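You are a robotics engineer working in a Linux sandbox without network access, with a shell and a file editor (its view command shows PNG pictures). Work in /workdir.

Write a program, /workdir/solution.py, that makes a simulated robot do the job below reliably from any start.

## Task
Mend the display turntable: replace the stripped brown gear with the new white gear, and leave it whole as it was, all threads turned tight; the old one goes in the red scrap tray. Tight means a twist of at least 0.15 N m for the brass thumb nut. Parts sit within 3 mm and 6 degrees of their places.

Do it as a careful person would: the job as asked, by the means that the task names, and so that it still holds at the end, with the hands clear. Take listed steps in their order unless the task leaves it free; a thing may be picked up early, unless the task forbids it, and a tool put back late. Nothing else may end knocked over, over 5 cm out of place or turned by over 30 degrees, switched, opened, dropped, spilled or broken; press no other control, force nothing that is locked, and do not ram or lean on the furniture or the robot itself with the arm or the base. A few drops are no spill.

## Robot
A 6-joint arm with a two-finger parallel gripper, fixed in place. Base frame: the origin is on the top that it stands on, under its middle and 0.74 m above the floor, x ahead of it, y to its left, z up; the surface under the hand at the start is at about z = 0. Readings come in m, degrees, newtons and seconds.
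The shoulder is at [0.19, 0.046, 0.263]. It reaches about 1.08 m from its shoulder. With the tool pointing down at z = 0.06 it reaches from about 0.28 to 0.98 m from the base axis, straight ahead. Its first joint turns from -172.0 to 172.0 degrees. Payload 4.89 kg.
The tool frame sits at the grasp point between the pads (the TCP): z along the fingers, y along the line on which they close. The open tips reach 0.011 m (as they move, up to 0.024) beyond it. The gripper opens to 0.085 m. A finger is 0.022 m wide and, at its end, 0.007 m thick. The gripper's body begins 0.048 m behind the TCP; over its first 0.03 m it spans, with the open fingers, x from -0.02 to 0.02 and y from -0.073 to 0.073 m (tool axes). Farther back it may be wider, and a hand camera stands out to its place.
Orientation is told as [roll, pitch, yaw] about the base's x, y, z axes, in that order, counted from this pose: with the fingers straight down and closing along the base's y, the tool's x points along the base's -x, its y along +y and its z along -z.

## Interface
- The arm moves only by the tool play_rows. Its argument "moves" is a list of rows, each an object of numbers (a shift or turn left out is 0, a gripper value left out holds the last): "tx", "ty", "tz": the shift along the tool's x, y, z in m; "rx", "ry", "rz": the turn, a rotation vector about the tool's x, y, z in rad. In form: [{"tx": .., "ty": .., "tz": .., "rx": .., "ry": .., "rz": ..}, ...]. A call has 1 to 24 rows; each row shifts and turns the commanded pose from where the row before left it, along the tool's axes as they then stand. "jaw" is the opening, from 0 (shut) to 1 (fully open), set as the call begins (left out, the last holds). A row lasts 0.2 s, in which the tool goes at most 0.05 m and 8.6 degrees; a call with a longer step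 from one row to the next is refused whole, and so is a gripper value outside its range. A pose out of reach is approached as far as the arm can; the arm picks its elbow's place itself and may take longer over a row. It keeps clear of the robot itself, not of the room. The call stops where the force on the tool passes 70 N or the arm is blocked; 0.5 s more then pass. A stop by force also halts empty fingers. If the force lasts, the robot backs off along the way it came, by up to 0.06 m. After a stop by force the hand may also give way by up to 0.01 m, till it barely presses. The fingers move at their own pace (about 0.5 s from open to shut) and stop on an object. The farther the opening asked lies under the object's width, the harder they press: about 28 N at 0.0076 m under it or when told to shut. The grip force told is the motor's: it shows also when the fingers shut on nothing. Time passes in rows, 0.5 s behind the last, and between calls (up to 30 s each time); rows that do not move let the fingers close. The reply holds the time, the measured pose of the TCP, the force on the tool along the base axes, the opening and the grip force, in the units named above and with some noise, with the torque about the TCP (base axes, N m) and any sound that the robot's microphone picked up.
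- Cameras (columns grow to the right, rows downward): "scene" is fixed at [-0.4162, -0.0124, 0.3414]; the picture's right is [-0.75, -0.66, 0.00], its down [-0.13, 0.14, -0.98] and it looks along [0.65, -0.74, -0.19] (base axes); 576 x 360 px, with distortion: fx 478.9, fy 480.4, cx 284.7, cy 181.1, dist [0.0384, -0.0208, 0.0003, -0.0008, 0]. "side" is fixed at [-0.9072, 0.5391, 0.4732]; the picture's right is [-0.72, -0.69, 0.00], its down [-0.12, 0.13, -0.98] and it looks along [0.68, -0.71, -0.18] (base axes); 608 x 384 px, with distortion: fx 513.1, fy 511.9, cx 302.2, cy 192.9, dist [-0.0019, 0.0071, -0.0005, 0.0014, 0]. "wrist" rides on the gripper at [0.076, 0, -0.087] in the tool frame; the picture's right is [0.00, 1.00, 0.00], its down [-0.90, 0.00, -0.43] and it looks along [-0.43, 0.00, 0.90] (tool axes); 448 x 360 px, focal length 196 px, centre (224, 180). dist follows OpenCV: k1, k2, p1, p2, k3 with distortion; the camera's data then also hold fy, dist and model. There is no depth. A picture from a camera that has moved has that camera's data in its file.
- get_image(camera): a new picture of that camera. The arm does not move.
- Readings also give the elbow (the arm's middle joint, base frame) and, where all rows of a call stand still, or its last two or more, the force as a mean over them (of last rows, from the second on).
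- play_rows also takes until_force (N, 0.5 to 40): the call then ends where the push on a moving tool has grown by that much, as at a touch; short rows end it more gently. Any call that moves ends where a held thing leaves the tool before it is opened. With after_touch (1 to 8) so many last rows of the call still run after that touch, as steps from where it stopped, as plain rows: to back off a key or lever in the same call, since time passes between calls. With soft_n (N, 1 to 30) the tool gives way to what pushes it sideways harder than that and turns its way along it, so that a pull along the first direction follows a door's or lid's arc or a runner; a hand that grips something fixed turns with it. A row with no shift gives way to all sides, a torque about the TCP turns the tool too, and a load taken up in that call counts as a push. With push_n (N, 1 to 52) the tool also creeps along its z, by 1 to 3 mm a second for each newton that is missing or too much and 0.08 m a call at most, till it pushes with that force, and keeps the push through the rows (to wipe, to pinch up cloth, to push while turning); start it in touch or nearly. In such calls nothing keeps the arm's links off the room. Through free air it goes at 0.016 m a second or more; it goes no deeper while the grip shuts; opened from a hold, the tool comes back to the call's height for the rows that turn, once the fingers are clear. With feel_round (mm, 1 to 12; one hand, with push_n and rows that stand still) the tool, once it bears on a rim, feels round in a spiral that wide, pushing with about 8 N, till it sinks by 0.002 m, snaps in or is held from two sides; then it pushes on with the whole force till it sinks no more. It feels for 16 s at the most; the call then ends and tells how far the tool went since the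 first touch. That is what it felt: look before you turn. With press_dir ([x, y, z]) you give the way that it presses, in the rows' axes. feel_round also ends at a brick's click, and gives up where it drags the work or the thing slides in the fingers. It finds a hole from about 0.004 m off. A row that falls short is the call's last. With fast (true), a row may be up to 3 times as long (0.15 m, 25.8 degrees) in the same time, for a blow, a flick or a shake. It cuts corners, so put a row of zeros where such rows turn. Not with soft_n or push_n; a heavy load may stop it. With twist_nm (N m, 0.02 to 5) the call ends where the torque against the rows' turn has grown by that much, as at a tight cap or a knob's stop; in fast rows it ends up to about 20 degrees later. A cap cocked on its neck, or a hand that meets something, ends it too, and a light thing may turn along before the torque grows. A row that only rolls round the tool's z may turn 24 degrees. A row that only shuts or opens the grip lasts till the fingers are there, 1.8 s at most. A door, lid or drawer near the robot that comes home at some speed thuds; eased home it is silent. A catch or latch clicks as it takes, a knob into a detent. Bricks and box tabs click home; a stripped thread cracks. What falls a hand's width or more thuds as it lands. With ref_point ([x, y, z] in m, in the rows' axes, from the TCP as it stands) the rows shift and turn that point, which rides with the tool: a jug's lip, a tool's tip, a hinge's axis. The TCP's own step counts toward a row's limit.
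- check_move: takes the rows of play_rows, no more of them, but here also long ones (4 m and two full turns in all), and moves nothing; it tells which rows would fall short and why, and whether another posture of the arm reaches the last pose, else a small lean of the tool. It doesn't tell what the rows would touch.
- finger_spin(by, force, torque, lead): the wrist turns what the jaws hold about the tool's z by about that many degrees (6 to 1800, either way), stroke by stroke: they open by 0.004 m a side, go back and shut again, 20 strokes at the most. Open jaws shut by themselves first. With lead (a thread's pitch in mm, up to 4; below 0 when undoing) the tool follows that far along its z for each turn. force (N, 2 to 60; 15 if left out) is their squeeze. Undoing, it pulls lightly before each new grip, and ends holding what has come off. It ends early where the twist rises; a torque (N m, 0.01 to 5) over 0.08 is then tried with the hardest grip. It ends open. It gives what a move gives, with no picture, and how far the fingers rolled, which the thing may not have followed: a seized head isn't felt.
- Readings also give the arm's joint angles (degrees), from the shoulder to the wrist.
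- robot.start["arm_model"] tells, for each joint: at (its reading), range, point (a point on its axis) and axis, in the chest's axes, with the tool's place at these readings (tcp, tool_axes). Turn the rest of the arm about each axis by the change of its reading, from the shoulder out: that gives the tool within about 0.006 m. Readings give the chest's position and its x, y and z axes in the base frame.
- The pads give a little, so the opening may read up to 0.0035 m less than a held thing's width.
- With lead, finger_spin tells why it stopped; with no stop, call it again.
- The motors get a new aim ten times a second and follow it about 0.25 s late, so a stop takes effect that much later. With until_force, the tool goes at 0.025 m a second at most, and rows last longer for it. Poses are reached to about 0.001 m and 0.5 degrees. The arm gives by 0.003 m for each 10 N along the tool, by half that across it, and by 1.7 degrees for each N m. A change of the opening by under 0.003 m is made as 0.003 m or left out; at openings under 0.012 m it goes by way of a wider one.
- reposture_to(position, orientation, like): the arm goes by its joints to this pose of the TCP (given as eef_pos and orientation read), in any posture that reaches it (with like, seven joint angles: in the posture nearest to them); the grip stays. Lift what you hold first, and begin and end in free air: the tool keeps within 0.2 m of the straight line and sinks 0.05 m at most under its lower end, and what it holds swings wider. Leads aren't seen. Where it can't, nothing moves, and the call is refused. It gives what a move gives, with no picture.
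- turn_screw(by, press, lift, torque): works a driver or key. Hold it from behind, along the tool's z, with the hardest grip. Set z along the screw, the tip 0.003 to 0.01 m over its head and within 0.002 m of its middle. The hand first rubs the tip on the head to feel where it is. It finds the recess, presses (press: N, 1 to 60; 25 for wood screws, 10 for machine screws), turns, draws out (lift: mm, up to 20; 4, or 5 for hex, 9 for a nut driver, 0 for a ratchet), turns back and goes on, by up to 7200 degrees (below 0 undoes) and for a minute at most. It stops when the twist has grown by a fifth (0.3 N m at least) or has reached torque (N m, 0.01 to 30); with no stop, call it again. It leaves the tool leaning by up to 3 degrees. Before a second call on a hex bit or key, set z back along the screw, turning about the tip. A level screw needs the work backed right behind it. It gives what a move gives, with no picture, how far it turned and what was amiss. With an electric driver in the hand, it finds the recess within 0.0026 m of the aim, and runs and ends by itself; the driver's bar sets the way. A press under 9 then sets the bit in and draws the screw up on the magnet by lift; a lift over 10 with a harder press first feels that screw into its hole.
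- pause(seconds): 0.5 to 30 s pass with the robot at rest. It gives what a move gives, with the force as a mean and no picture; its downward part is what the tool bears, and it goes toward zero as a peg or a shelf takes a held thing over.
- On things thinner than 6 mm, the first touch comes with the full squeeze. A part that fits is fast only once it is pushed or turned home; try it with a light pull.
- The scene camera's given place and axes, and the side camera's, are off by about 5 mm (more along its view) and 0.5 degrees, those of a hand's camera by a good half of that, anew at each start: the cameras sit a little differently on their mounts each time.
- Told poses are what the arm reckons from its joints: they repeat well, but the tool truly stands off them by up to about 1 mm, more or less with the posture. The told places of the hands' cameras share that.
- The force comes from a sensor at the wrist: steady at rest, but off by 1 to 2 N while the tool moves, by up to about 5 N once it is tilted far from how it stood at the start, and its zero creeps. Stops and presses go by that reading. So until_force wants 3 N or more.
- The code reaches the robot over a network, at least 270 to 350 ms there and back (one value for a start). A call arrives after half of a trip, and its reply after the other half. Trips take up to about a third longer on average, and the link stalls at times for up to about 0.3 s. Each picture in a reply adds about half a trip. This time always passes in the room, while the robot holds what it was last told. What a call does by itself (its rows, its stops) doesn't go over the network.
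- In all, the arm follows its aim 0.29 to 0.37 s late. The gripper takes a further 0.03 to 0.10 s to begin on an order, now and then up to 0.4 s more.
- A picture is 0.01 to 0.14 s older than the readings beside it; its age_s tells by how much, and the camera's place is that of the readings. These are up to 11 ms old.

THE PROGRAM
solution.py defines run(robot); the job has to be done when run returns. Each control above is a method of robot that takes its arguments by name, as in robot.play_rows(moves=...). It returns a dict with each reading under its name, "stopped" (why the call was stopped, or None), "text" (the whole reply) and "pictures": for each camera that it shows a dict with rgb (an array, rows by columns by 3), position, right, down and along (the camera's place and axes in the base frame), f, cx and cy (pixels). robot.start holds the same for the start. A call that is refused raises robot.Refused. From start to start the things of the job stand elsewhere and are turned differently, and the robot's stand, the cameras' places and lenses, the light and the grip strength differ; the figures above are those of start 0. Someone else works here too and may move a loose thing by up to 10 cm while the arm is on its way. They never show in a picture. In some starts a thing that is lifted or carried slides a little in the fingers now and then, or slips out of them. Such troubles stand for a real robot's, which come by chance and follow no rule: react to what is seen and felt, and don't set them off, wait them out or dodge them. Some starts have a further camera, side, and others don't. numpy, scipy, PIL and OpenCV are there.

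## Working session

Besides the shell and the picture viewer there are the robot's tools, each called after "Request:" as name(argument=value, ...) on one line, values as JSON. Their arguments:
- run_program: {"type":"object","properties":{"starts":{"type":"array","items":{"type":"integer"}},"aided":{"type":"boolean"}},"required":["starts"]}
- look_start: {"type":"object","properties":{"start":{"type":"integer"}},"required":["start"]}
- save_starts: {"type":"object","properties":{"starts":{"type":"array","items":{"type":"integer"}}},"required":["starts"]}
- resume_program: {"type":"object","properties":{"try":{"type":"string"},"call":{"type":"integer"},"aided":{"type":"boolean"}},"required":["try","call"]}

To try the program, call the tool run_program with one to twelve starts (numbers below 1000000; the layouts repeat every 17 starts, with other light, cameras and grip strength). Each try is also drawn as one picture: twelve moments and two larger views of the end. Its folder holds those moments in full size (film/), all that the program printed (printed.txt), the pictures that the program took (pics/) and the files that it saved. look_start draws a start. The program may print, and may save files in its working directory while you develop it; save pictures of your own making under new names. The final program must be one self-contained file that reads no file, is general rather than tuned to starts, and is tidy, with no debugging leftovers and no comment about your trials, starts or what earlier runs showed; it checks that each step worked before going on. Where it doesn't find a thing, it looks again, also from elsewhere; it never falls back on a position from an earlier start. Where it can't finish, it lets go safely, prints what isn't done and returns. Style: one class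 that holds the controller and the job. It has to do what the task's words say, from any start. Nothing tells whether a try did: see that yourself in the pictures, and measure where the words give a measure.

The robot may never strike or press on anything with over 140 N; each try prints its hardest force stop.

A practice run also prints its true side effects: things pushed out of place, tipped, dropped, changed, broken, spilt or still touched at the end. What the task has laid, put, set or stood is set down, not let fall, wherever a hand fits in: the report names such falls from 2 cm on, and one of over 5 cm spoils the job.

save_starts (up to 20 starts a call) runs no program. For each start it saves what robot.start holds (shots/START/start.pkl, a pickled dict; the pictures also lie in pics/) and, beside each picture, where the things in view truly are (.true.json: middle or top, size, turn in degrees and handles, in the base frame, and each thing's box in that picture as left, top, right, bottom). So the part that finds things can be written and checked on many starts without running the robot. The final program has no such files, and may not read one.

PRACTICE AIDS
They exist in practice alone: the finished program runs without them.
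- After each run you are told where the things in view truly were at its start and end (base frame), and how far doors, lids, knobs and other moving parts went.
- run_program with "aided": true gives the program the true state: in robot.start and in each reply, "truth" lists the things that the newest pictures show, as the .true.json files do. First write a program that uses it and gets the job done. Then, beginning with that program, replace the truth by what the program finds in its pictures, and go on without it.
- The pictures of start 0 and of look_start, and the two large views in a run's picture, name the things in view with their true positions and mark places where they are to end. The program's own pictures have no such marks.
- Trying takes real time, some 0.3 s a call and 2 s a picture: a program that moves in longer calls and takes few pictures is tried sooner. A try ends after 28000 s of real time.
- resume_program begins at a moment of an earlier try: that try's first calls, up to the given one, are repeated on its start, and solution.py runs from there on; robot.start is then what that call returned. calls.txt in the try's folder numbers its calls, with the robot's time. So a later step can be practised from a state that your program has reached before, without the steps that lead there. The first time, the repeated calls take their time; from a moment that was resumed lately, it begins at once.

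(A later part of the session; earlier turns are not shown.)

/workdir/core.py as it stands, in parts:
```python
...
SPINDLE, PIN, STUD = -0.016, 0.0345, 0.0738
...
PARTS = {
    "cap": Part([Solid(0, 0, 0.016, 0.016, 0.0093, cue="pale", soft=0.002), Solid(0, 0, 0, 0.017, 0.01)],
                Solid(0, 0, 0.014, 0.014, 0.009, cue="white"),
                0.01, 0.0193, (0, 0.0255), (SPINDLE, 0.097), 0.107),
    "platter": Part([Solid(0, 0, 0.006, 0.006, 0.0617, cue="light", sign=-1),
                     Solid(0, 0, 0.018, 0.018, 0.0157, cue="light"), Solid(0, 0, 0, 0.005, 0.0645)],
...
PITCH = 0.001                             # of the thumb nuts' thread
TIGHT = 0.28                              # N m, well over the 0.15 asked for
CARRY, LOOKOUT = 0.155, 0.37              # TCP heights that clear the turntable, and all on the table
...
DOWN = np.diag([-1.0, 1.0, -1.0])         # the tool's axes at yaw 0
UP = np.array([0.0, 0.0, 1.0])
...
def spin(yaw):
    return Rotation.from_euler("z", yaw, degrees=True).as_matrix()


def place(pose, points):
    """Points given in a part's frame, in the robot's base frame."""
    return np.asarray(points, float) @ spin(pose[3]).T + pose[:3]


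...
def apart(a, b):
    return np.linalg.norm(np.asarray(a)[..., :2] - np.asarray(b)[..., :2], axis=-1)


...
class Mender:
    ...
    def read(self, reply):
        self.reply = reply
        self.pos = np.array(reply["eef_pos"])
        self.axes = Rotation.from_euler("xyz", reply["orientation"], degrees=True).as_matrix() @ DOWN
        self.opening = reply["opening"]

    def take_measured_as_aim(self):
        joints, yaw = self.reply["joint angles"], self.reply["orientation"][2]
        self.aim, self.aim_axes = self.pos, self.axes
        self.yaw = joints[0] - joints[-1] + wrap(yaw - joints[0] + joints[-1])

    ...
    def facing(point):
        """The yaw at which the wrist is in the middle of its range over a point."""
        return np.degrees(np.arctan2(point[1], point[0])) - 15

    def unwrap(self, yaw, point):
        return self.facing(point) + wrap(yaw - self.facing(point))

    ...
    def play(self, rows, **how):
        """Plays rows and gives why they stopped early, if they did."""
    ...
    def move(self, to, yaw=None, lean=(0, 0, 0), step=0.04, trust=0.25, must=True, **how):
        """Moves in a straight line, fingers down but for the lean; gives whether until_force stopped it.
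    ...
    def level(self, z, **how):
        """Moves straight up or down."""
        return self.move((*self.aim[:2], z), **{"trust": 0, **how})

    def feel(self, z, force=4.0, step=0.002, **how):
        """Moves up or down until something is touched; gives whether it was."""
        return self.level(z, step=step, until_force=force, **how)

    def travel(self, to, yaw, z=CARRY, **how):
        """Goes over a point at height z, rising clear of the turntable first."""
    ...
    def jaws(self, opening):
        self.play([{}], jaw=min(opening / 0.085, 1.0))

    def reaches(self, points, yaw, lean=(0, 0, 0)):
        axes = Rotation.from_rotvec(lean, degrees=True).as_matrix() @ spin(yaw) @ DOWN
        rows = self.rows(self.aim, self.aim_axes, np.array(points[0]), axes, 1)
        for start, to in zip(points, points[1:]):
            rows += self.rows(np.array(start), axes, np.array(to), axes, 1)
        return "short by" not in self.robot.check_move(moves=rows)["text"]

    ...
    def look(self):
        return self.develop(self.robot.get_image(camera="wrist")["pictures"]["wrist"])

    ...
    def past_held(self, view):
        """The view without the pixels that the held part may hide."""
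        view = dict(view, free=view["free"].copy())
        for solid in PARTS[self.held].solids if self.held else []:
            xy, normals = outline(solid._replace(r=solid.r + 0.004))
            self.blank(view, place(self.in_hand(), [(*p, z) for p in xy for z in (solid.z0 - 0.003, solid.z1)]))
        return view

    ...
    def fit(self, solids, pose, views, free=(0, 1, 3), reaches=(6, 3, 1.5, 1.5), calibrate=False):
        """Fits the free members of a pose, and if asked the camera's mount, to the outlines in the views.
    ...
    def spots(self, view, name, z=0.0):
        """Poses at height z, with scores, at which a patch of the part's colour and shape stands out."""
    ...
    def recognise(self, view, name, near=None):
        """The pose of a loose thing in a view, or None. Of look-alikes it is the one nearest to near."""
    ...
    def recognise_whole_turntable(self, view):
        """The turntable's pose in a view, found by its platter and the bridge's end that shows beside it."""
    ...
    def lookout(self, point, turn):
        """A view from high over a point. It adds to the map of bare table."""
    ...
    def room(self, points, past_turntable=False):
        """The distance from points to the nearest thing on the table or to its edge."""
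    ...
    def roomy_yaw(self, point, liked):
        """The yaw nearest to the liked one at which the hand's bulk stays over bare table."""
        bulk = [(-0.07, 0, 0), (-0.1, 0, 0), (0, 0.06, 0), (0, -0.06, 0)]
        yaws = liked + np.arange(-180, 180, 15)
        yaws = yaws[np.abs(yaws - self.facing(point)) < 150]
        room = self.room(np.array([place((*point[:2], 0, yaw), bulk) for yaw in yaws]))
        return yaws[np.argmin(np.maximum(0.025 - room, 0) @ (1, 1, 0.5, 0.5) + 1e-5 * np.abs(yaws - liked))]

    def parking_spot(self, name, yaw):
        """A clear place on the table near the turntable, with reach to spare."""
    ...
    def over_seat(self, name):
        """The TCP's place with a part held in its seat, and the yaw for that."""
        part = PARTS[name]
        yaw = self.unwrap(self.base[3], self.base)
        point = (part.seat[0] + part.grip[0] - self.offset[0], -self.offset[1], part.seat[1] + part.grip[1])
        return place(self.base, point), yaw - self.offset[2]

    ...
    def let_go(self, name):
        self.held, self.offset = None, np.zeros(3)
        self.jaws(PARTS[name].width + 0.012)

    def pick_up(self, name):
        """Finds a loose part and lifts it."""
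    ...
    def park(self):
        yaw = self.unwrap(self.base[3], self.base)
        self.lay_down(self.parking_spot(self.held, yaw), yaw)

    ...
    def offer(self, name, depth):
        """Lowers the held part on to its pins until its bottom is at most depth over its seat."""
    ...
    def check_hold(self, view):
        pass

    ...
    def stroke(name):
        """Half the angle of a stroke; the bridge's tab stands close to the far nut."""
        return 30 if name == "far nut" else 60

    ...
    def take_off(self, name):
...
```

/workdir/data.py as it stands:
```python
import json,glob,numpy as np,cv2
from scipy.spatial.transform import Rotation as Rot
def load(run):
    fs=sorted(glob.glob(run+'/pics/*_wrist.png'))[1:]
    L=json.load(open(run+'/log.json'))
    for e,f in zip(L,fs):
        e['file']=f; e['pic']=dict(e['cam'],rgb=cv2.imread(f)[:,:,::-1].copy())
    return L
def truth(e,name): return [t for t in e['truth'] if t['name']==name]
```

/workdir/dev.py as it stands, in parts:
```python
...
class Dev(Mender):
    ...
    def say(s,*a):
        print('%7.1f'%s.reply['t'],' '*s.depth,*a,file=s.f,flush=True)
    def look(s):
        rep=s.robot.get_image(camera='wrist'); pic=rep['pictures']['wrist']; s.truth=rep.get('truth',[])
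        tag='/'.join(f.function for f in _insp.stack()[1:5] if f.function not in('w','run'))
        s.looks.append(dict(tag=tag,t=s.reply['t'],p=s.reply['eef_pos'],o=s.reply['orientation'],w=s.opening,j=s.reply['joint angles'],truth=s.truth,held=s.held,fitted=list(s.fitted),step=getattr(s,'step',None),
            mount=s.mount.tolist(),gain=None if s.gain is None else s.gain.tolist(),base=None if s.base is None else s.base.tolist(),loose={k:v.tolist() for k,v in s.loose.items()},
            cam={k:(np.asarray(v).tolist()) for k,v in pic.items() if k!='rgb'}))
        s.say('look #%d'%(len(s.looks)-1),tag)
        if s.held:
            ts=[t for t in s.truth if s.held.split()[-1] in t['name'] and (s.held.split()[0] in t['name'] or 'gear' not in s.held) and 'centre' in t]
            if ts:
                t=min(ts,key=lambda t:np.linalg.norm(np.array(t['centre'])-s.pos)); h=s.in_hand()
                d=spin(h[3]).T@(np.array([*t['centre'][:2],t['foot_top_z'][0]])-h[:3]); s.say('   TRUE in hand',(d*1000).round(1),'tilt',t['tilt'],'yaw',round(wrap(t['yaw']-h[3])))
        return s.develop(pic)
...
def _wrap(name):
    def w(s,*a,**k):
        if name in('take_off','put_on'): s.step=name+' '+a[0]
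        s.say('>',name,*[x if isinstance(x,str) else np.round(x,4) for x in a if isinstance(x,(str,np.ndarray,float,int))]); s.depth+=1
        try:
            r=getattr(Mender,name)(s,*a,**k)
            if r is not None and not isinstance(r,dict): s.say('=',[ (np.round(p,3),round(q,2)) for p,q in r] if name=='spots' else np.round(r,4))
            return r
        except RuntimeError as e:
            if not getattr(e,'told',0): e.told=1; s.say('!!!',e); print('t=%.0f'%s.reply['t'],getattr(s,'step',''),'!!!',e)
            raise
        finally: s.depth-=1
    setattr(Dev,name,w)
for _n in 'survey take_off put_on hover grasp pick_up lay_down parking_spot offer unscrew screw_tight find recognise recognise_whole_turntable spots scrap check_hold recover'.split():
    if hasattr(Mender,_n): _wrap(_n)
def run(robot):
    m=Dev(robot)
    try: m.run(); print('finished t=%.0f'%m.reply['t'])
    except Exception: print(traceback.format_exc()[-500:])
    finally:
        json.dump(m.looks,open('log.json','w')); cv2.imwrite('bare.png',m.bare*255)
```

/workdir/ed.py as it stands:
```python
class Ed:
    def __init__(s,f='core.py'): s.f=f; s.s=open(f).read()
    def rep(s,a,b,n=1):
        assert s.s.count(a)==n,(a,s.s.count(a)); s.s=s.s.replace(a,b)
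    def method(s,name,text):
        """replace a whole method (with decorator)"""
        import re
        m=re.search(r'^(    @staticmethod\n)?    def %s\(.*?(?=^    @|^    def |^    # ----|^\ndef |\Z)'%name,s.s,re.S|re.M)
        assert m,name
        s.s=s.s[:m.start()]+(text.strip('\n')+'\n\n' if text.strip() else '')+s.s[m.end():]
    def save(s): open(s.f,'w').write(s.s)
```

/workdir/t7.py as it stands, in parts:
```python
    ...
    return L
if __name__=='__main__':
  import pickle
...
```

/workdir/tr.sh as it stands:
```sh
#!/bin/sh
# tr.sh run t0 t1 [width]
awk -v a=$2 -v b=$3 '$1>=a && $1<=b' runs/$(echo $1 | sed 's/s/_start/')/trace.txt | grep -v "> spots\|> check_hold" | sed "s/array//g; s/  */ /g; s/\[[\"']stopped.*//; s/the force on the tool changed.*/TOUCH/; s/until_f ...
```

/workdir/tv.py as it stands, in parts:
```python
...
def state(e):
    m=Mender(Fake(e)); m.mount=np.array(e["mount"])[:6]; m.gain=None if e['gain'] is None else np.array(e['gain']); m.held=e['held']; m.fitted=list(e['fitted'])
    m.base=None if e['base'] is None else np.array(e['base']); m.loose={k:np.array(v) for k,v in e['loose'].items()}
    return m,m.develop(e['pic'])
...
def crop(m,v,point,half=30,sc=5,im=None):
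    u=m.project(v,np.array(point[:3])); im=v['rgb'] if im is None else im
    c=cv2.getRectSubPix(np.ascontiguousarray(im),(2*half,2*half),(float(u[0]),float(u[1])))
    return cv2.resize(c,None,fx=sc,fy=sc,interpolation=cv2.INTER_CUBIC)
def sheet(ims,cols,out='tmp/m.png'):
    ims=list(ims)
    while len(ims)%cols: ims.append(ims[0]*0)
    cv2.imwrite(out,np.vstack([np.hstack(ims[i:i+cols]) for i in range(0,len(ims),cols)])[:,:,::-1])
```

```bash
cd /workdir; cp core.py tmp/core_016.py
python3 - <<'E'
from ed import Ed
e=Ed()
e.rep('''# turntable. entry: the z of its bottom where it meets the top of its pin.
Part = namedtuple("Part", "solids blob size width grip seat entry spine", defaults=(None,) * 4 + ((0,),))''',
'''# turntable. entry: the z of its bottom where it meets the top of its pin. face: the opening at which
# the finger tips can bear on it from above, and the z at which they do.
Part = namedtuple("Part", "solids blob size width grip seat entry face spine", defaults=(None,) * 5 + ((0,),))''')
e.rep('0.013, 0.0248, (0, 0.028), None, 0.072)','0.013, 0.0248, (0, 0.026), None, 0.072, (0, 0.014))')
e.rep('''cue="white"), 0.02, 0.0155, (0, 0.0345), (PIN, 0.029), 0.06)''','''cue="white"),
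            0.02, 0.0155, (0, 0.0335), (PIN, 0.029), 0.06, (0.022, 0.008))''')
e.rep('(SPINDLE, 0.097), 0.107),','(SPINDLE, 0.097), 0.107, (0, 0.017)),')
e.rep('0.065, 0.031, (0, 0.032), (SPINDLE, 0.078), 0.107),','0.065, 0.031, (0, 0.031), (SPINDLE, 0.078), 0.107, (0.043, 0.006)),')
e.rep('0.078, (-0.07, 0, 0.07)),','0.078, (0, 0.008), (-0.07, 0, 0.07)),')
e.rep('TIGHT = 0.28                              # N m, well over the 0.15 asked for','TIGHT = 0.22                              # N m, safely over the 0.15 asked for')
e.rep('''def inside(solid, xy):''','''def tip(opening):
    """How far the finger tips reach beyond the TCP."""
    return 0.0245 - 1.8 * opening ** 2


def inside(solid, xy):''')
e.rep('inner, tip = self.opening / 2, 0.025 - 1.8 * self.opening ** 2','inner, end = self.opening / 2, tip(self.opening) + 0.0005')
e.rep('for z in (tip, tip - 0.038)]','for z in (end, end - 0.038)]')
e.rep('(x, side * y, tip - z)','(x, side * y, end - z)')
e.method('lookouts','''
    def lookouts(self, point):
        """Views from high over a point, and then from either side of it and from nearer the robot."""
        outward = np.array(point[:2]) / np.linalg.norm(point[:2])
        for shift in (0 * outward, outward[::-1] * (1, -1), outward[::-1] * (-1, 1), -outward):
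            other = point[:2] + 0.15 * shift
            if self.reaches([(*other, LOOKOUT)], self.facing(other)):
                for turn in (90, 0, -90):
                    yield self.lookout(other, turn)
''')
e.rep('for view in self.lookouts(self.loose.get(name, self.base)):\n                yield self.recognise(view, name)',
      'for view in self.lookouts(self.base):\n                yield self.recognise(view, name, self.loose.get(name))')
e.method('survey','''
    def survey(self):
        """Finds the turntable, maps the table round it and calibrates the hand camera on it."""
        scene = self.robot.start["pictures"]["scene"]
        middle = scene["position"] + np.array(scene["along"]) * (0.15 - scene["position"][2]) / scene["along"][2]
        middle = middle[:2] * min(1, 0.65 / np.linalg.norm(middle[:2]))
        self.mount[:] = 0
        self.jaws(0)
        self.level(LOOKOUT)
        self.move((*middle, LOOKOUT))
        for view in self.lookouts(middle):
            if (guess := self.recognise_whole_turntable(view)) is not None:
                break
        else:
            raise RuntimeError("the turntable was not found")
        self.base, views = guess, [self.lookout(guess, turn) for turn in (90, 0, -90)]
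        close = []
        self.jaws(0.085)
        for z, turn, ahead in ((0.25, -90, 0.03), (0.145, -90, 0.01), (0.145, 0, 0.05), (0.145, 90, 0.03)):
            yaw = self.facing(guess) + turn
            self.move((*place((*self.base[:3], yaw), (ahead, 0, 0))[:2], z), yaw)
            close.append(self.look())
            self.base, share = self.fit(self.solids("turntable"), self.base, views[-1:] + close, calibrate=True)
            if share < 0.65:
                raise RuntimeError("the views of the turntable do not agree")
        for name in ("white gear", "scrap tray"):
            for view in views:
                if (pose := self.recognise(view, name)) is not None:
                    self.loose[name] = pose
''')
e.rep('if share > 0.6:\n                return pose','if share > 0.55:\n                return pose')
e.method('hover','''
    def hover(self, name):
        """Goes over a part's seat and measures the turntable's pose from there."""
        for _ in range(3):
            self.travel(*self.over_seat(name))
            pose, share = self.fit(self.solids("turntable"), self.base, [self.past_held(self.look())])
            if share < 0.6:
                self.base = self.refind_turntable()
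                continue
            moved, self.base = apart(pose, self.base), pose
            if moved < 0.003:
                return
        raise RuntimeError("the turntable could not be measured")

    def refind_turntable(self):
        """The pose of the turntable after it was shifted."""
        solids = self.solids("turntable")
        for view in map(self.past_held, self.lookouts(self.base)):
            starts = [self.base] + [np.array([*spot[:3], self.base[3] + turn])
                                    for spot, _ in self.spots(view, "turntable") for turn in (-12, 0, 12)]
            pose, share = max((self.fit(solids, start, [view]) for start in starts), key=lambda f: f[1])
            if share > 0.65:
                return pose
        raise RuntimeError("the turntable was not found")
''')
e.method('grasp','''
    def grasp(self, name, point, yaw):
        """Goes down round a part and shuts the fingers on it."""
        part = PARTS[name]
        self.move((*point[:2], self.aim[2]), yaw, jaw=(part.width + 0.012) / 0.085)
        self.move(point + 0.02 * UP)
        if self.feel(point[2], 5, 0.004):
            if self.pos[2] > point[2] + 0.007:
                raise RuntimeError(f"the fingers met something over the {name}")
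            self.level(self.aim[2] + 0.0015)
        self.jaws(0)
        if abs(self.opening - part.width) > 0.0025:
            raise RuntimeError(f"the fingers missed the {name}")
''')
e.rep('self.check_hold(self.hover(name))','self.hover(name)')
e.method('check_hold','''
    def press_home(self, name):
        """Presses on a fitted part with the finger tips, which also tells whether it is down in its seat."""
        (opening, face), seat = PARTS[name].face, PARTS[name].seat[1]
        self.level(max(self.aim[2], seat + face + tip(opening) + 0.012))
        self.jaws(opening)
        home = seat + face + tip(self.opening)
        self.move((*self.over_seat(name)[0][:2], self.aim[2]))
        touched = self.feel(home - 0.004, 5)
        if not touched or abs(self.pos[2] - home) > 0.002:
            raise RuntimeError(f"the {name} is not down in its seat")
''')
e.method('roll','''
    def roll(self, centre, by, rate, opening, **how):
        """Sets the jaws, and then turns the tool about its axis at a centre; gives whether the twist stopped it."""
        axes = spin(self.yaw) @ DOWN
        count = int(np.ceil(abs(by) / rate))
        rows = [{}, {}] + self.rows(self.aim, self.aim_axes, centre, axes, 1)
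        stopped = self.play(rows + [{"rz": float(-np.radians(by) / count)}] * count, jaw=opening / 0.085, **how)
        self.aim, self.aim_axes, self.yaw = centre, spin(self.yaw + by) @ DOWN, self.yaw + by
        if stopped:
            self.take_measured_as_aim()
            if "torque" not in stopped:
                raise RuntimeError(f"the hand was stopped at the nut: {stopped}")
        return bool(stopped)
''')
e.method('unscrew','''
    def unscrew(self, name, point, yaw):
        """Undoes a nut stroke by stroke, until a light pull lifts it."""
        half, width = self.stroke(name), PARTS[name].width
        for turns in np.arange(1, 9 * 180 / half) * half / 180:
            self.roll(point + turns * PITCH * UP, yaw + half - self.yaw, 15, 0)
            if not self.feel(self.pos[2] + 0.01, 5):
                return
            self.roll(point + turns * PITCH * UP, yaw - half - self.yaw, 20, width + 0.01)
        raise RuntimeError(f"the {name} does not come off")
''')
e.method('screw_tight','''
    def screw_tight(self, name, point, yaw):
        """Runs a nut down stroke by stroke; once it is snug, turns it in small steps until it bears the twist."""
        half, width = self.stroke(name), PARTS[name].width
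        top, turned, snug = self.pos[2] - 0.0005, 0.0, False
        while turned < 9 * 360:
            centre = np.array([*point[:2], max(top - PITCH * (turned + half) / 360, point[2])])
            start, slack = self.yaw, self.reply["moment"][2]
            if not snug:
                snug = self.roll(centre, yaw - half - start, 8, 0, twist_nm=0.08)
            else:
                while snug and self.yaw > yaw - half:
                    self.roll(centre, -4, 2, 0)
                    twist = self.reply["moment"][2] - slack
                    if twist >= TIGHT:
                        print(f"The {name} bears a twist of {twist:.2f} N m.")
                        return
                    snug = twist > 0.05 or start - self.yaw < 30
            turned += start - self.yaw
            self.roll(centre, yaw + half - self.yaw, 20, width + 0.01)
        raise RuntimeError(f"the {name} does not get tight")
''')
e.method('put_on','''
    def put_on(self, name):
        if name in self.fitted:
            self.take_off(name)
        self.pick_up(name)
        seat = self.offer(name, 0.012 if name == "white gear" else 0.009 if "nut" in name else 0.006)
        if name == "white gear":
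            for turn in (3, 6, 9, 12, -3, -6, -9, -12):
                if self.pos[2] < seat + 0.004:
                    break
                self.move(self.aim + 0.0015 * UP, self.over_seat(name)[1] + turn, trust=0)
                self.feel(seat - 0.002)
        elif "nut" not in name:
            self.feel(seat - 0.012, 25 if name == "cap" else 8, 0.001)
        self.held = None
        del self.loose[name]
        self.fitted.append(name)
        if "nut" in name:
            self.screw_tight(name, *self.over_seat(name))
        self.let_go(name)
        self.press_home(name)
''')
e.save()
E
grep -n "Mz" runs/016_start11/trace.txt | sed -n '/97[0-4]\./p' | sed 's/  */ /g' | cut -c1-140;  grep -h "twist_nm" runs/011_start4/printed.txt | head -3; grep -n -i "mz\|moment" runs/011_start4/printed.txt | tail -12 | cut -c1-160
```

```text
765: 971.0 . 5 {'jaw': 0.409} 0.3156 -0.5485 0.0865 | 0.2 0.1 -51.7 F -0.2 0.0 -0.4 Mz 0.0 op 0.0352 
766: 974.2 . 33 {'jaw': 0.0, 'twist_nm': 0.28} 0.3161 -0.5484 0.087 | 0.2 0.1 -58.4 F 0.0 -0.3 -0.3 Mz -0.12 op 0.0244 stopped in row 7: the
30:1065.8 0.605 0.0995 0.0275 | 0.0 0.2 -1.2 F 0.7 -0.1 1.4 Mz -0.01 op 0.0248 
31:1075.5 0.5838 0.2102 0.0922 | 0.0 -0.1 58.3 F 1.4 -0.3 -1.3 Mz 0.0 op 0.0248 stopped in row 11: the force on the tool changed by as much as was ask
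34:1080.6 0.5838 0.2102 0.0919 | 0.1 0.0 -61.4 F -0.4 0.2 4.1 Mz 0.0 op 0.0248 
35:1090.4 0.5838 0.21 0.0913 | 0.1 0.2 -61.5 F -1.9 1.7 1.3 Mz -0.01 op 0.0248 
36:1161.0 0.5836 0.2096 0.0907 | 0.1 0.2 -61.4 F -3.4 1.2 4.0 Mz 0.01 op 0.0248 
37:1243.8 0.5836 0.2084 0.0877 | 0.0 0.1 -61.6 F -3.9 -3.7 5.4 Mz 0.01 op 0.0248 
38:18 ['eef_pos: [0.5836, 0.2095, 0.086]', 'orientation: [0.0, -0.1, 44.4]', 'wrist_force: [0.3, -0.2, 1.5]', 'moment: [0.0, 0.06, -0.11]', 'opening: 0.0245', '
39:1262.5 0.5836 0.2096 0.0859 | 0.0 0.0 44.3 F -2.6 -2.7 1.9 Mz 0.27 op 0.0245 
40:1263.7 0.5837 0.2096 0.0859 | 0.0 0.2 43.6 F -2.3 -2.5 1.6 Mz 0.27 op 0.0245 
41:1264.9 0.5837 0.2096 0.0859 | 0.0 0.4 42.5 F -3.0 -3.2 2.0 Mz 0.29 op 0.0245 
42:1266.1 0.5837 0.2096 0.0859 | 0.0 0.2 41.4 F -2.3 -2.7 2.0 Mz 0.27 op 0.0245 
43:1267.3 0.584 0.2098 0.0858 | -0.1 0.3 40.6 F -3.0 -2.4 1.3 Mz 0.31 op 0.0245 
```

```bash
cd /workdir; python3 - <<'E'
from ed import Ed
e=Ed('dev.py')
e.rep("s.say('!!!',e); print('t=%.0f'%s.reply['t'],getattr(s,'step',''),'!!!',e)","s.say('!!!',e); print('t=%.0f'%s.reply['t'],getattr(s,'step',''),end=' ')")
e.rep("except Exception: print(traceback.format_exc()[-500:])","except RuntimeError as e: print('ENDED',e)\n    except Exception: print(traceback.format_exc()[-400:])")
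e.rep("scrap check_hold recover","scrap press_home refind_turntable recover examine stand_up")
e.rep("step=getattr(s,'step',None),","step=getattr(s,'step',None),note=getattr(s,'note',None),")
e.save()
E
cat > exp1.py <<'E'

# ======== experiment: drops ========
TN={'cap':'white spindle cap','near nut':'brass thumb nut','white gear':'new white gear','brown gear':'stripped brown gear','bridge':'red gear bridge','platter':'turntable platter'}
def _true(s,name,near):
    ts=[t for t in s.truth if t['name']==TN[name] and 'centre' in t and not(name=='near nut' and 'far nut' in s.fitted and apart(t['centre'],s.over_seat('far nut')[0])<0.006)]
    if name=='near nut' and 'far nut' in s.loose: ts=[t for t in ts if apart(t['centre'],s.loose['far nut'])>0.006]
    return min(ts,key=lambda t:apart(t['centre'],near)) if ts else None
def _drops(s,name,plan):
    rng=np.random.default_rng(int(abs(s.base[0])*1e5)+len(name))
    yaw=s.unwrap(s.base[3],s.base)
    for k,mode in enumerate(plan):
        # part is held here
        if mode=='seat': p,y=s.over_seat(name); s.travel(p,y); ln=(0,0,0)
        elif mode=='beside': p,y=s.over_seat(name); p=p+np.array([*rng.normal(0,0.012,2),0]); s.travel(p,y); ln=(0,0,0)
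        else:
            p=s.parking_spot(name,yaw); s.travel(p,yaw); ln=(0,0,0)
            if mode=='lean': ln=rng.uniform(30,55)*np.cross(UP,spin(yaw)[:,0]); s.move((*p,0.11),lean=ln,must=False)
        s.held=None; s.jaws(0.085); s.move((*s.aim[:2],CARRY)); s.note=[name,mode,k,'search']; s.look()
        t=_true(s,name,p)
        if t is None:
            s.lookout(p,0); t=_true(s,name,p)
            if t is None: print(name,'gone'); return False
        c=np.array(t['centre']); on=s.room(c)<0.09
        z=0.135 if on else 0.07; y=s.roomy_yaw(c,s.facing(c))
        for j,(a,b,dy) in enumerate(((0.06,0,0),(0,0.07,0),(0,-0.07,0),(0.01,0,90),(0.01,0,-90))):
            q=place((*c[:2],0,y+dy),(a,b,0))
            if j==0: s.travel(q,y,z,must=False)
            else: s.move((*q[:2],z),y+dy if abs(y+dy-s.facing(c))<170 else y,must=False)
            s.note=[name,mode,k,j]; s.look()
        s.note=None; t=_true(s,name,c) or t; c=np.array(t['centre'])
        print(name,mode,'tilt',t['tilt'],'z',t['foot_top_z'][0],'d',(apart(c,p)*1000).round(),end='; ')
        y=s.roomy_yaw(c,yaw) if name!='bridge' else s.unwrap(t['yaw'],c)
        w=0.05 if name!='cap' and name!='near nut' else 0.036
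        s.move((*c[:2],z),y,jaw=w/0.085); zz=t['foot_top_z'][0]+0.026+(0.005 if name=='platter' else 0)
        s.level(zz+0.025); 
        if s.feel(zz,5,0.004): s.level(s.aim[2]+0.0015)
        s.jaws(0)
        if s.opening<0.008: print('missed'); s.jaws(0.04); s.level(CARRY); return False
        s.feel(zz+0.035,8,0.004); s.level(CARRY)
        s.held=name; old=PARTS[name]; PARTS[name]=old._replace(width=s.opening)
    return True
def _put_away(s,name):
    yaw=s.unwrap(s.base[3],s.base); p=s.parking_spot(name,yaw); s.travel(p,yaw,0.06); s.feel(0.02,4,0.004); s.held=None; s.jaws(0.06); s.level(CARRY); s.loose[name]=np.array([*p,0,yaw])
def _leans(s):
    yaw=s.facing(s.base); p=s.parking_spot('platter',yaw); out=[]
    for ang in (-35,50):
        out.append([b for b in range(-135,136,45) if s.reaches([(*p,0.1),(*p,0.025)],s.facing(p)+b,ang*np.cross(UP,spin(s.facing(p)+b)[:,0]))])
    print('site',p.round(2),'reach',out)
    s.jaws(0.025); yaw=s.facing(p); s.travel(p,yaw,0.09)
    for ang in (0,-35,-45,-55,50,62):
        ln=ang*np.cross(UP,spin(yaw)[:,0]); s.move((*p,0.08),lean=ln); s.move((*p,0.055),lean=ln); s.feel(0.0,5,0.003,lean=ln)
        a=np.radians(abs(ang)); print(ang,'%.4f'%(s.pos[2]-tip(s.opening)*np.cos(a)-0.011*np.sin(a)),end='; '); s.level(0.08,lean=ln)
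    s.move((*p,CARRY)); print()
def experiment(s):
    s.survey(); keep=dict(PARTS); park=s.park; s.park=lambda:None; s.scrap=lambda:None
    try: _leans(s)
    except RuntimeError as e: print('leans',e); s.move((*s.aim[:2],CARRY))
    def go(name,plan,first):
        try:
            first(name)
            if _drops(s,name,plan): _put_away(s,name)
        except RuntimeError as e: print(name,e); s.held=None; s.jaws(0.06); s.move((*s.aim[:2],CARRY))
        PARTS.update(keep); print()
    go('cap',['seat','beside','flat','lean','lean'],s.take_off)
    go('white gear',['flat','lean','lean','lean'],s.pick_up)
    go('platter',['seat','flat'],s.take_off)
    go('near nut',['flat','lean','lean','lean','beside'],s.take_off)
    s.take_off('far nut'); park()
    go('bridge',['seat','flat','beside'],s.take_off)
    go('brown gear',['seat','flat','lean','beside'],s.take_off)
Dev.run=experiment
E
cat core.py dev.py exp1.py > solution.py; python3 -c "import ast;ast.parse(open('solution.py').read())"
```

```text
(no output)
```

Request:
run_program(starts=[21,22,23,24,25,27], aided=true)

```text
start 21: the program ran to its end; ended at 1102 s after 608 calls; force stops 0; side effects: none; picture: runs/017_start21/film.png
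truly, at the start (base frame, m): turntable base middle [0.659, 0.208, 0.054], turned -2.0 degrees; large blue gear middle [0.643, 0.209, 0.053], turned -2.0 degrees; new white gear middle [0.35, 0.33, 0.014], turned -92.0 degrees; red gear bridge middle [0.659, 0.208, 0.061], turned -2.0 degrees; turntable platter middle [0.643, 0.209, 0.087], turned -2.0 degrees; brass thumb nut middle [0.585, 0.211, 0.066], turned -2.0 degrees; brass thumb nut middle [0.733, 0.206, 0.066], turned -2.0 degrees; white spindle cap middle [0.643, 0.209, 0.106], turned -2.0 degrees; red scrap tray top [0.868, 0.306, 0.004], turned 10.0 degrees; turntable leaflet middle [0.599, 0.52, 0.133], turned 6.0 degrees; blue spares tray middle [0.375, 0.309, 0.006], turned 7.0 degrees
truly, at the end (base frame, m): 
site [0.64 0.04] reach [[-45, 0, 45, 90, 135], [-45, 0, 45, 90, 135]]
0 0.0006; -35 0.0003; -45 0.0002; -55 0.0003; 50 0.0005; 62 0.0001; 
cap seat tilt 0 z 0.098 d 1.0; cap beside tilt 180 z 0.083 d 34.0; cap flat tilt 180 z 0.0 d 1.0; cap lean tilt 87 z -0.005 d 45.0; cap lean tilt 87 z -0.001 d 38.0; 
white gear flat tilt 0 z 0.0 d 6.0; white gear lean tilt 0 z 0.0 d 139.0; white gear lean tilt 0 z 0.0 d 159.0; white gear lean tilt 0 z 0.0 d 177.0; 
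platter seat tilt 0 z 0.078 d 1.0; platter flat tilt 0 z 0.0 d 0.0; 
near nut flat tilt 180 z 0.0 d 62.0; near nut gone

bridge gone

t=1099 take_off brown gear brown gear the fingers met something over the brown gear

finished t=1102

start 22: the program ran to its end; ended at 1044 s after 654 calls; force stops 0; side effects: none; picture: runs/017_start22/film.png
truly, at the start (base frame, m): turntable base middle [0.282, -0.468, 0.054], turned -146.0 degrees; large blue gear middle [0.295, -0.459, 0.053], turned -146.0 degrees; new white gear middle [0.316, -0.191, 0.014], turned -60.0 degrees; red gear bridge middle [0.282, -0.468, 0.061], turned -146.0 degrees; turntable platter middle [0.295, -0.459, 0.087], turned -146.0 degrees; brass thumb nut middle [0.343, -0.426, 0.066], turned -146.0 degrees; brass thumb nut middle [0.221, -0.51, 0.066], turned -146.0 degrees; white spindle cap middle [0.295, -0.459, 0.106], turned -146.0 degrees; stripped brown gear middle [0.254, -0.489, 0.039], turned -146.0 degrees; red scrap tray top [0.31, -0.703, 0.004], turned -80.0 degrees
truly, at the end (base frame, m): 
site [ 0.11 -0.58] reach [[-45, 0, 135], [-45, 0, 45, 90, 135]]
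0 0.0005; -35 0.0005; -45 0.0003; -55 0.0002; 50 0.0002; 62 0.0004; 
cap seat tilt 0 z 0.098 d 3.0; cap beside tilt 180 z 0.0 d 149.0; missed

t=206 take_off cap white gear the fingers missed the white gear

platter seat tilt 0 z 0.078 d 1.0; platter flat tilt 0 z 0.0 d 3.0; 
near nut flat tilt 0 z 0.0 d 0.0; near nut lean tilt 0 z 0.0 d 16.0; near nut lean tilt 180 z 0.0 d 67.0; near nut lean tilt 2 z 0.0 d 72.0; near nut beside tilt 180 z 0.028 d 30.0; 
bridge gone

t=1041 take_off brown gear brown gear the fingers met something over the brown gear

finished t=1044

start 23: the program ran to its end; ended at 1326 s after 835 calls; force stops 0; side effects: tt worn was dropped, not set down; picture: runs/017_start23/film.png
truly, at the start (base frame, m): turntable base middle [0.245, -0.533, 0.054], turned -117.0 degrees; large blue gear middle [0.252, -0.519, 0.053], turned -117.0 degrees; new white gear middle [0.296, -0.178, 0.014], turned -167.0 degrees; red gear bridge middle [0.245, -0.533, 0.061], turned -117.0 degrees; turntable platter middle [0.252, -0.519, 0.087], turned -117.0 degrees; brass thumb nut middle [0.279, -0.468, 0.066], turned -117.0 degrees; brass thumb nut middle [0.211, -0.599, 0.066], turned -117.0 degrees; white spindle cap middle [0.252, -0.519, 0.106], turned -117.0 degrees; stripped brown gear middle [0.231, -0.565, 0.039], turned -117.0 degrees; red scrap tray top [0.293, -0.746, 0.004], turned -89.0 degrees; turntable leaflet middle [0.533, -0.53, 0.133], turned -81.0 degrees; red scrap tray middle [0.293, -0.746, 0.011], turned -89.0 degrees; blue spares tray middle [0.304, -0.217, 0.006], turned -109.0 degrees
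truly, at the end (base frame, m): turntable base middle [0.246, -0.536, 0.054], turned -115.0 degrees; large blue gear middle [0.253, -0.521, 0.053], turned -117.0 degrees; new white gear middle [0.262, -0.672, 0.013], turned 100.0 degrees; red gear bridge middle [-0.015, -0.759, 0.006], turned -120.0 degrees; turntable platter middle [0.036, -0.565, 0.009], turned -118.0 degrees; brass thumb nut middle [0.141, -0.612, 0.007], turned 113.0 degrees; brass thumb nut middle [0.12, -0.706, 0.007], turned -117.0 degrees; white spindle cap middle [0.289, -0.639, 0.01], turned 172.0 degrees; stripped brown gear middle [0.078, -0.778, 0.013], turned -123.0 degrees; red scrap tray top [0.294, -0.749, 0.004], turned -88.0 degrees; red scrap tray middle [0.294, -0.749, 0.011], turned -88.0 degrees; yellow duster middle [0.243, -1.026, 0.016], its own corners [[0.289, -0.993, 0.001], [0.353, -1.079, 0.001], [0.149, -0.986, 0.005], [0.131, -0.953, 0.011]], 24% lying open
site [ 0.04 -0.57] reach [[-45, 0, 135], [-45, 0, 45, 90, 135]]
0 0.0008; -35 0.0007; -45 0.0006; leans the arm did not get to [ 0.035 -0.565  0.055]: out of reach
t=87 take_off cap cap the cap is stuck

white gear flat tilt 0 z 0.0 d 13.0; white gear lean tilt 132 z -0.009 d 141.0; white gear lean tilt 130 z -0.013 d 84.0; white gear lean tilt 0 z 0.0 d 122.0; white gear the white gear slipped out of the fingers

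platter seat tilt 0 z 0.078 d 1.0; platter flat tilt 0 z 0.0 d 1.0; 
near nut flat tilt 0 z 0.0 d 0.0; near nut lean tilt 180 z 0.0 d 63.0; near nut lean tilt 180 z 0.0 d 92.0; near nut lean tilt 180 z 0.0 d 90.0; near nut the None slipped out of the fingers

bridge seat tilt 0 z 0.051 d 12.0; bridge flat tilt 0 z 0.0 d 2.0; bridge beside tilt 170 z 0.009 d 28.0; 
brown gear seat tilt 0 z 0.029 d 1.0; brown gear flat tilt 132 z -0.015 d 51.0; brown gear lean tilt 123 z -0.008 d 87.0; brown gear beside tilt 147 z 0.023 d 19.0; 
finished t=1326

start 24: the program ran to its end; ended at 1256 s after 740 calls; force stops 0; side effects: tt worn was dropped, not set down; picture: runs/017_start24/film.png
truly, at the start (base frame, m): turntable base middle [0.193, -0.59, 0.054], turned -68.0 degrees; large blue gear middle [0.187, -0.575, 0.053], turned -68.0 degrees; new white gear middle [0.339, -0.389, 0.014], turned 113.0 degrees; red gear bridge middle [0.193, -0.59, 0.061], turned -68.0 degrees; turntable platter middle [0.187, -0.575, 0.087], turned -68.0 degrees; brass thumb nut middle [0.165, -0.521, 0.066], turned -68.0 degrees; brass thumb nut middle [0.22, -0.658, 0.066], turned -68.0 degrees; white spindle cap middle [0.187, -0.575, 0.106], turned -68.0 degrees; stripped brown gear middle [0.207, -0.621, 0.039], turned -68.0 degrees; red scrap tray top [0.355, -0.934, 0.004], turned -127.0 degrees
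truly, at the end (base frame, m): turntable base middle [0.192, -0.589, 0.054], turned -68.0 degrees; large blue gear middle [0.185, -0.574, 0.053], turned -67.0 degrees; new white gear middle [-0.061, -0.485, 0.01], turned 39.0 degrees; red gear bridge middle [0.289, -0.559, 0.006], turned -66.0 degrees; turntable platter middle [0.08, -0.776, 0.009], turned -68.0 degrees; brass thumb nut middle [-0.025, -0.527, 0.007], turned 135.0 degrees; brass thumb nut middle [0.005, -0.595, 0.007], turned -67.0 degrees; white spindle cap middle [0.035, -0.655, 0.009], turned -108.0 degrees; stripped brown gear middle [0.275, -0.776, 0.01], turned -60.0 degrees; red scrap tray top [0.355, -0.934, 0.004], turned -127.0 degrees; red scrap tray middle [0.355, -0.934, 0.011], turned -127.0 degrees; turntable leaflet middle [0.535, -0.607, 0.133], turned -91.0 degrees; yellow duster middle [0.243, -1.176, 0.016], its own corners [[0.289, -1.143, 0.001], [0.353, -1.229, 0.001], [0.149, -1.136, 0.005], [0.131, -1.103, 0.011]], 24% lying open; blue spares tray middle [0.328, -0.371, 0.006], turned -52.0 degrees
site [ 0.04 -0.67] reach [[-45, 0, 45, 90, 135], [-45, 0, 45, 90, 135]]
0 0.0007; -35 0.0006; -45 0.0005; -55 0.0006; 50 0.0005; leans the arm did not get to [ 0.035 -0.669  0.   ]: out of reach
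cap seat tilt 0 z 0.098 d 1.0; cap beside tilt 0 z 0.098 d 2.0; cap flat tilt 0 z 0.0 d 0.0; cap lean tilt 0 z 0.0 d 206.0; cap lean tilt 180 z 0.0 d 82.0; 
white gear flat tilt 0 z 0.0 d 1.0; white gear lean tilt 0 z 0.0 d 116.0; white gear the arm did not get to [-0.061 -0.485  0.135]: out of reach

platter seat tilt 0 z 0.078 d 1.0; platter flat tilt 0 z 0.0 d 0.0; 
near nut flat tilt 0 z 0.0 d 76.0; near nut lean tilt 180 z 0.0 d 74.0; near nut the arm did not get to [-0.025 -0.527  0.135]: out of reach

bridge seat tilt 0 z 0.051 d 10.0; bridge flat tilt 0 z 0.0 d 3.0; bridge beside tilt 135 z -0.008 d 81.0; missed

brown gear seat tilt 0 z 0.029 d 3.0; brown gear flat tilt 0 z 0.0 d 5.0; brown gear lean tilt 0 z 0.0 d 74.0; brown gear beside tilt 0 z 0.0 d 92.0; 
finished t=1256

start 25: the program ran to its end; ended at 567 s after 346 calls; force stops 0; side effects: none; picture: runs/017_start25/film.png
truly, at the start (base frame, m): turntable base middle [0.334, -0.703, 0.054], turned -71.0 degrees; large blue gear middle [0.329, -0.688, 0.053], turned -71.0 degrees; new white gear middle [0.324, -0.362, 0.014], turned -75.0 degrees; red gear bridge middle [0.334, -0.703, 0.061], turned -71.0 degrees; turntable platter middle [0.329, -0.688, 0.087], turned -71.0 degrees; brass thumb nut middle [0.31, -0.633, 0.066], turned -71.0 degrees; brass thumb nut middle [0.359, -0.773, 0.066], turned -71.0 degrees; white spindle cap middle [0.329, -0.688, 0.106], turned -71.0 degrees; stripped brown gear middle [0.347, -0.735, 0.039], turned -71.0 degrees; red scrap tray top [0.277, -0.928, 0.004], turned -102.0 degrees
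truly, at the end (base frame, m): 
site [ 0.16 -0.73] reach [[-45, 0, 45, 90, 135], [-45, 45, 90, 135]]
0 0.0007; -35 0.0005; -45 0.0005; -55 0.0007; leans the arm did not get to [ 0.155 -0.73   0.055]: out of reach
cap seat tilt 0 z 0.098 d 1.0; cap beside tilt 180 z 0.0 d 132.0; cap flat tilt 180 z 0.0 d 136.0; cap lean tilt 87 z -0.001 d 83.0; cap lean tilt 0 z 0.0 d 93.0; 
white gear flat tilt 0 z 0.0 d 28.0; white gear lean tilt 0 z 0.0 d 84.0; white gear lean tilt 132 z -0.015 d 88.0; white gear lean tilt 180 z 0.0 d 70.0; 
platter gone

t=536 take_off near nut near nut the turntable could not be measured

t=566 take_off far nut ENDED the turntable could not be measured

start 27: the program ran to its end; ended at 1139 s after 600 calls; force stops 0; side effects: none; picture: runs/017_start27/film.png
truly, at the start (base frame, m): turntable base middle [0.15, -0.575, 0.054], turned -69.0 degrees; large blue gear middle [0.145, -0.56, 0.053], turned -69.0 degrees; new white gear middle [0.295, -0.365, 0.014], turned 95.0 degrees; red gear bridge middle [0.15, -0.575, 0.061], turned -69.0 degrees; turntable platter middle [0.145, -0.56, 0.087], turned -69.0 degrees; brass thumb nut middle [0.124, -0.506, 0.066], turned -69.0 degrees; brass thumb nut middle [0.177, -0.644, 0.066], turned -69.0 degrees; white spindle cap middle [0.145, -0.56, 0.106], turned -69.0 degrees; stripped brown gear middle [0.164, -0.607, 0.039], turned -69.0 degrees; red scrap tray top [0.338, -0.857, 0.004], turned -118.0 degrees
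truly, at the end (base frame, m): 
site [-0.01 -0.66] reach [[-45, 0, 135], [-45, 0, 45, 90, 135]]
0 0.0009; -35 0.0010; -45 0.0008; -55 0.0012; 50 0.0004; 62 0.0002; 
cap seat tilt 0 z 0.098 d 1.0; cap beside tilt 86 z 0.078 d 51.0; cap flat tilt 87 z -0.001 d 144.0; cap lean tilt 180 z 0.0 d 67.0; missed

white gear flat tilt 0 z 0.0 d 11.0; white gear lean tilt 0 z 0.0 d 54.0; white gear lean tilt 132 z -0.015 d 71.0; white gear lean tilt 0 z 0.0 d 84.0; 
platter seat tilt 0 z 0.078 d 1.0; platter flat tilt 0 z 0.0 d 0.0; 
near nut flat tilt 180 z 0.0 d 102.0; near nut lean tilt 0 z 0.0 d 80.0; near nut gone

bridge gone

t=1136 take_off brown gear brown gear the fingers met something over the brown gear

finished t=1139
```

```bash
cd /workdir; cat > t10.py <<'E'
from tv import *
ims=[]
for r,name in ((21,'near nut'),(21,'bridge'),(22,'bridge'),(25,'platter'),(27,'near nut'),(27,'bridge')):
    L=load(f'runs/017_start{r}'); i=[k for k,e in enumerate(L) if e['note'] and e['note'][0]==name][-1]
    print(r,name,i,L[i]['note'],[t['name'][:10] for t in L[i]['truth']])
    im=L[i]['pic']['rgb'].copy(); cv2.putText(im,f'{r} {name}',(5,350),0,.7,(255,255,0),2); ims.append(im)
sheet(ims,3)
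E
python3 t10.py; ./tr.sh 017s23 70 90 150 | tail -8
```

```text
21 near nut 89 ['near nut', 'lean', 1, 'search'] []
21 bridge 92 ['bridge', 'seat', 0, 'search'] []
22 bridge 71 ['bridge', 'seat', 0, 'search'] []
25 platter 79 ['platter', 'seat', 0, 'search'] []
27 near nut 88 ['near nut', 'lean', 2, 'search'] []
27 bridge 91 ['bridge', 'seat', 0, 'search'] []
 81.5 . 1 {} 0.2518 -0.5196 0.1419 | 0.1 -0.1 -117.5 F 0.4 -0.4 0.2 Mz 0.01 op 0.0312 
 83.5 . 5 {uf: 5} 0.252 -0.52 0.1227 | 0.1 -0.2 -117.5 F -0.1 -0.7 0.5 Mz 0.01 op 0.0312 
 85.0 . 1 {jaw: 0.0} 0.2521 -0.5199 0.1229 | 0.1 -0.2 -117.5 F 0.9 -0.5 0.7 Mz 0.01 op 0.0192 
 86.6 . 6 {uf: 16} 0.2522 -0.5198 0.1238 | 0.1 -0.2 -117.5 F 0.5 -0.4 0.9 Mz 0.01 op 0.0192 stopped in row 4: TOUCH
 86.6 !!! the cap is stuck
 88.1 . 1 {jaw: 0.706} 0.2522 -0.5198 0.1236 | 0.1 -0.2 -117.5 F 0.2 0.0 0.7 Mz 0.0 op 0.0601 
 89.3 . 1 {} 0.2521 -0.5196 0.1552 | 0.1 -0.2 -117.5 F 0.0 -0.1 -0.7 Mz 0.0 op 0.0601 
 89.3 > pick_up white gear
```

View /workdir/tmp/m.png

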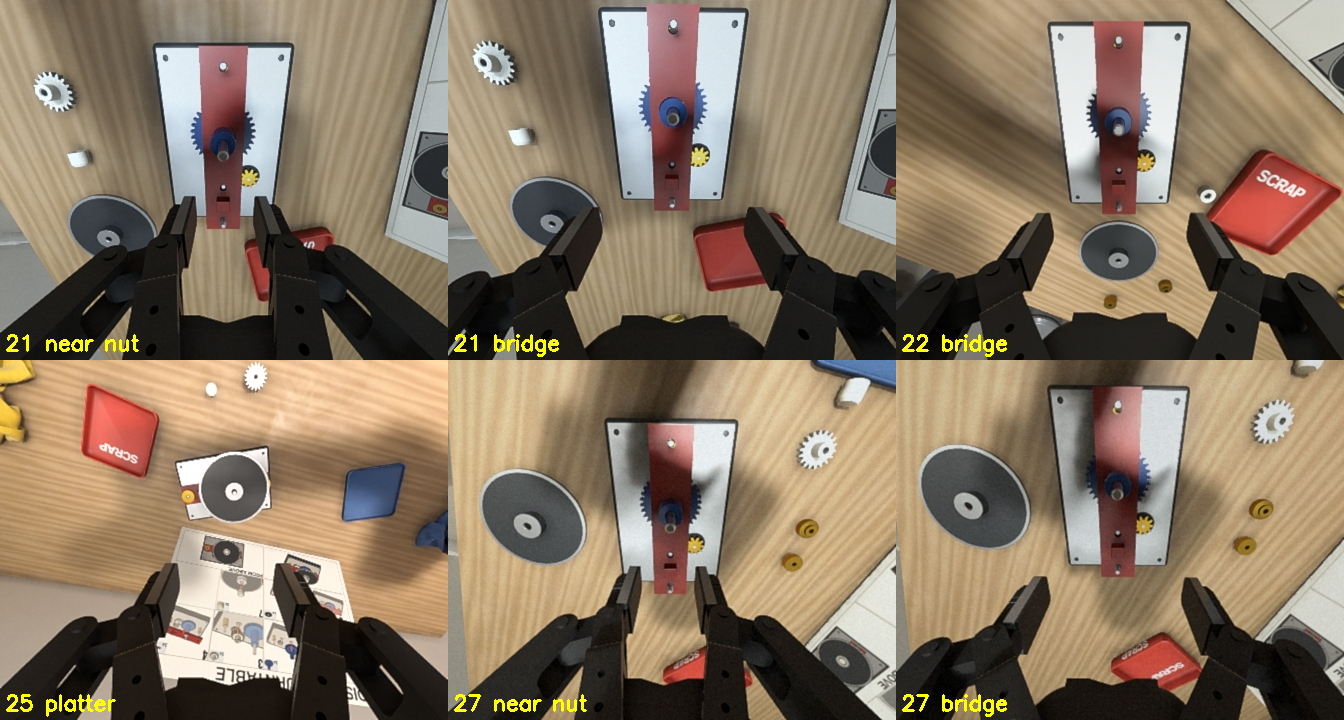

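```bash
cd /workdir; cat > drops.py <<'E'
from tv import *
TN={'cap':'white spindle cap','near nut':'brass thumb nut','white gear':'new white gear','brown gear':'stripped brown gear','bridge':'red gear bridge','platter':'turntable platter'}
def drops(runs=(21,22,23,24,25,27)):
    out=[]
    for r in runs:
        L=load(f'runs/017_start{r}')
        for i,e in enumerate(L):
            n=e['note']
            if n and n[3]==0 and i+4<len(L) and L[i+4]['note']==n[:3]+[4]:
                es=L[i:i+5]; mid=(np.array(es[1]['p'])+es[2]['p'])/2
                ts=[t for x in es for t in truth(x,TN[n[0]])]
                if not ts: continue
                t=min(ts,key=lambda t:apart(t['centre'],mid))
                j=i-1
                while L[j-1]['note']==n[:3]+['search']: j-=1
                out.append(dict(run=r,name=n[0],mode=n[1],es=es,search=L[j],t=t,c=np.array(t['centre'])))
    return out
if __name__=='__main__':
    import sys
    D=drops(); print(len(D)); ims=[]
    for k,d in enumerate(D):
        if d['name'] in sys.argv[1:]:
            for e in d['es'][:3]:
                m,v=state(e); h=22 if d['name'] in('cap','near nut') else 33
                im=cv2.resize(crop(m,v,d['c'],h,4),(132,132)); ims.append(im)
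            cv2.putText(ims[-3],f"{k} r{d['run']} t{d['t']['tilt']}",(2,12),0,.45,(0,0,255),1)
    sheet(ims,12)
E
python3 drops.py cap "near nut"; cp tmp/m.png tmp/m1.png; python3 drops.py "white gear" "brown gear"
```

```text
77
77
```

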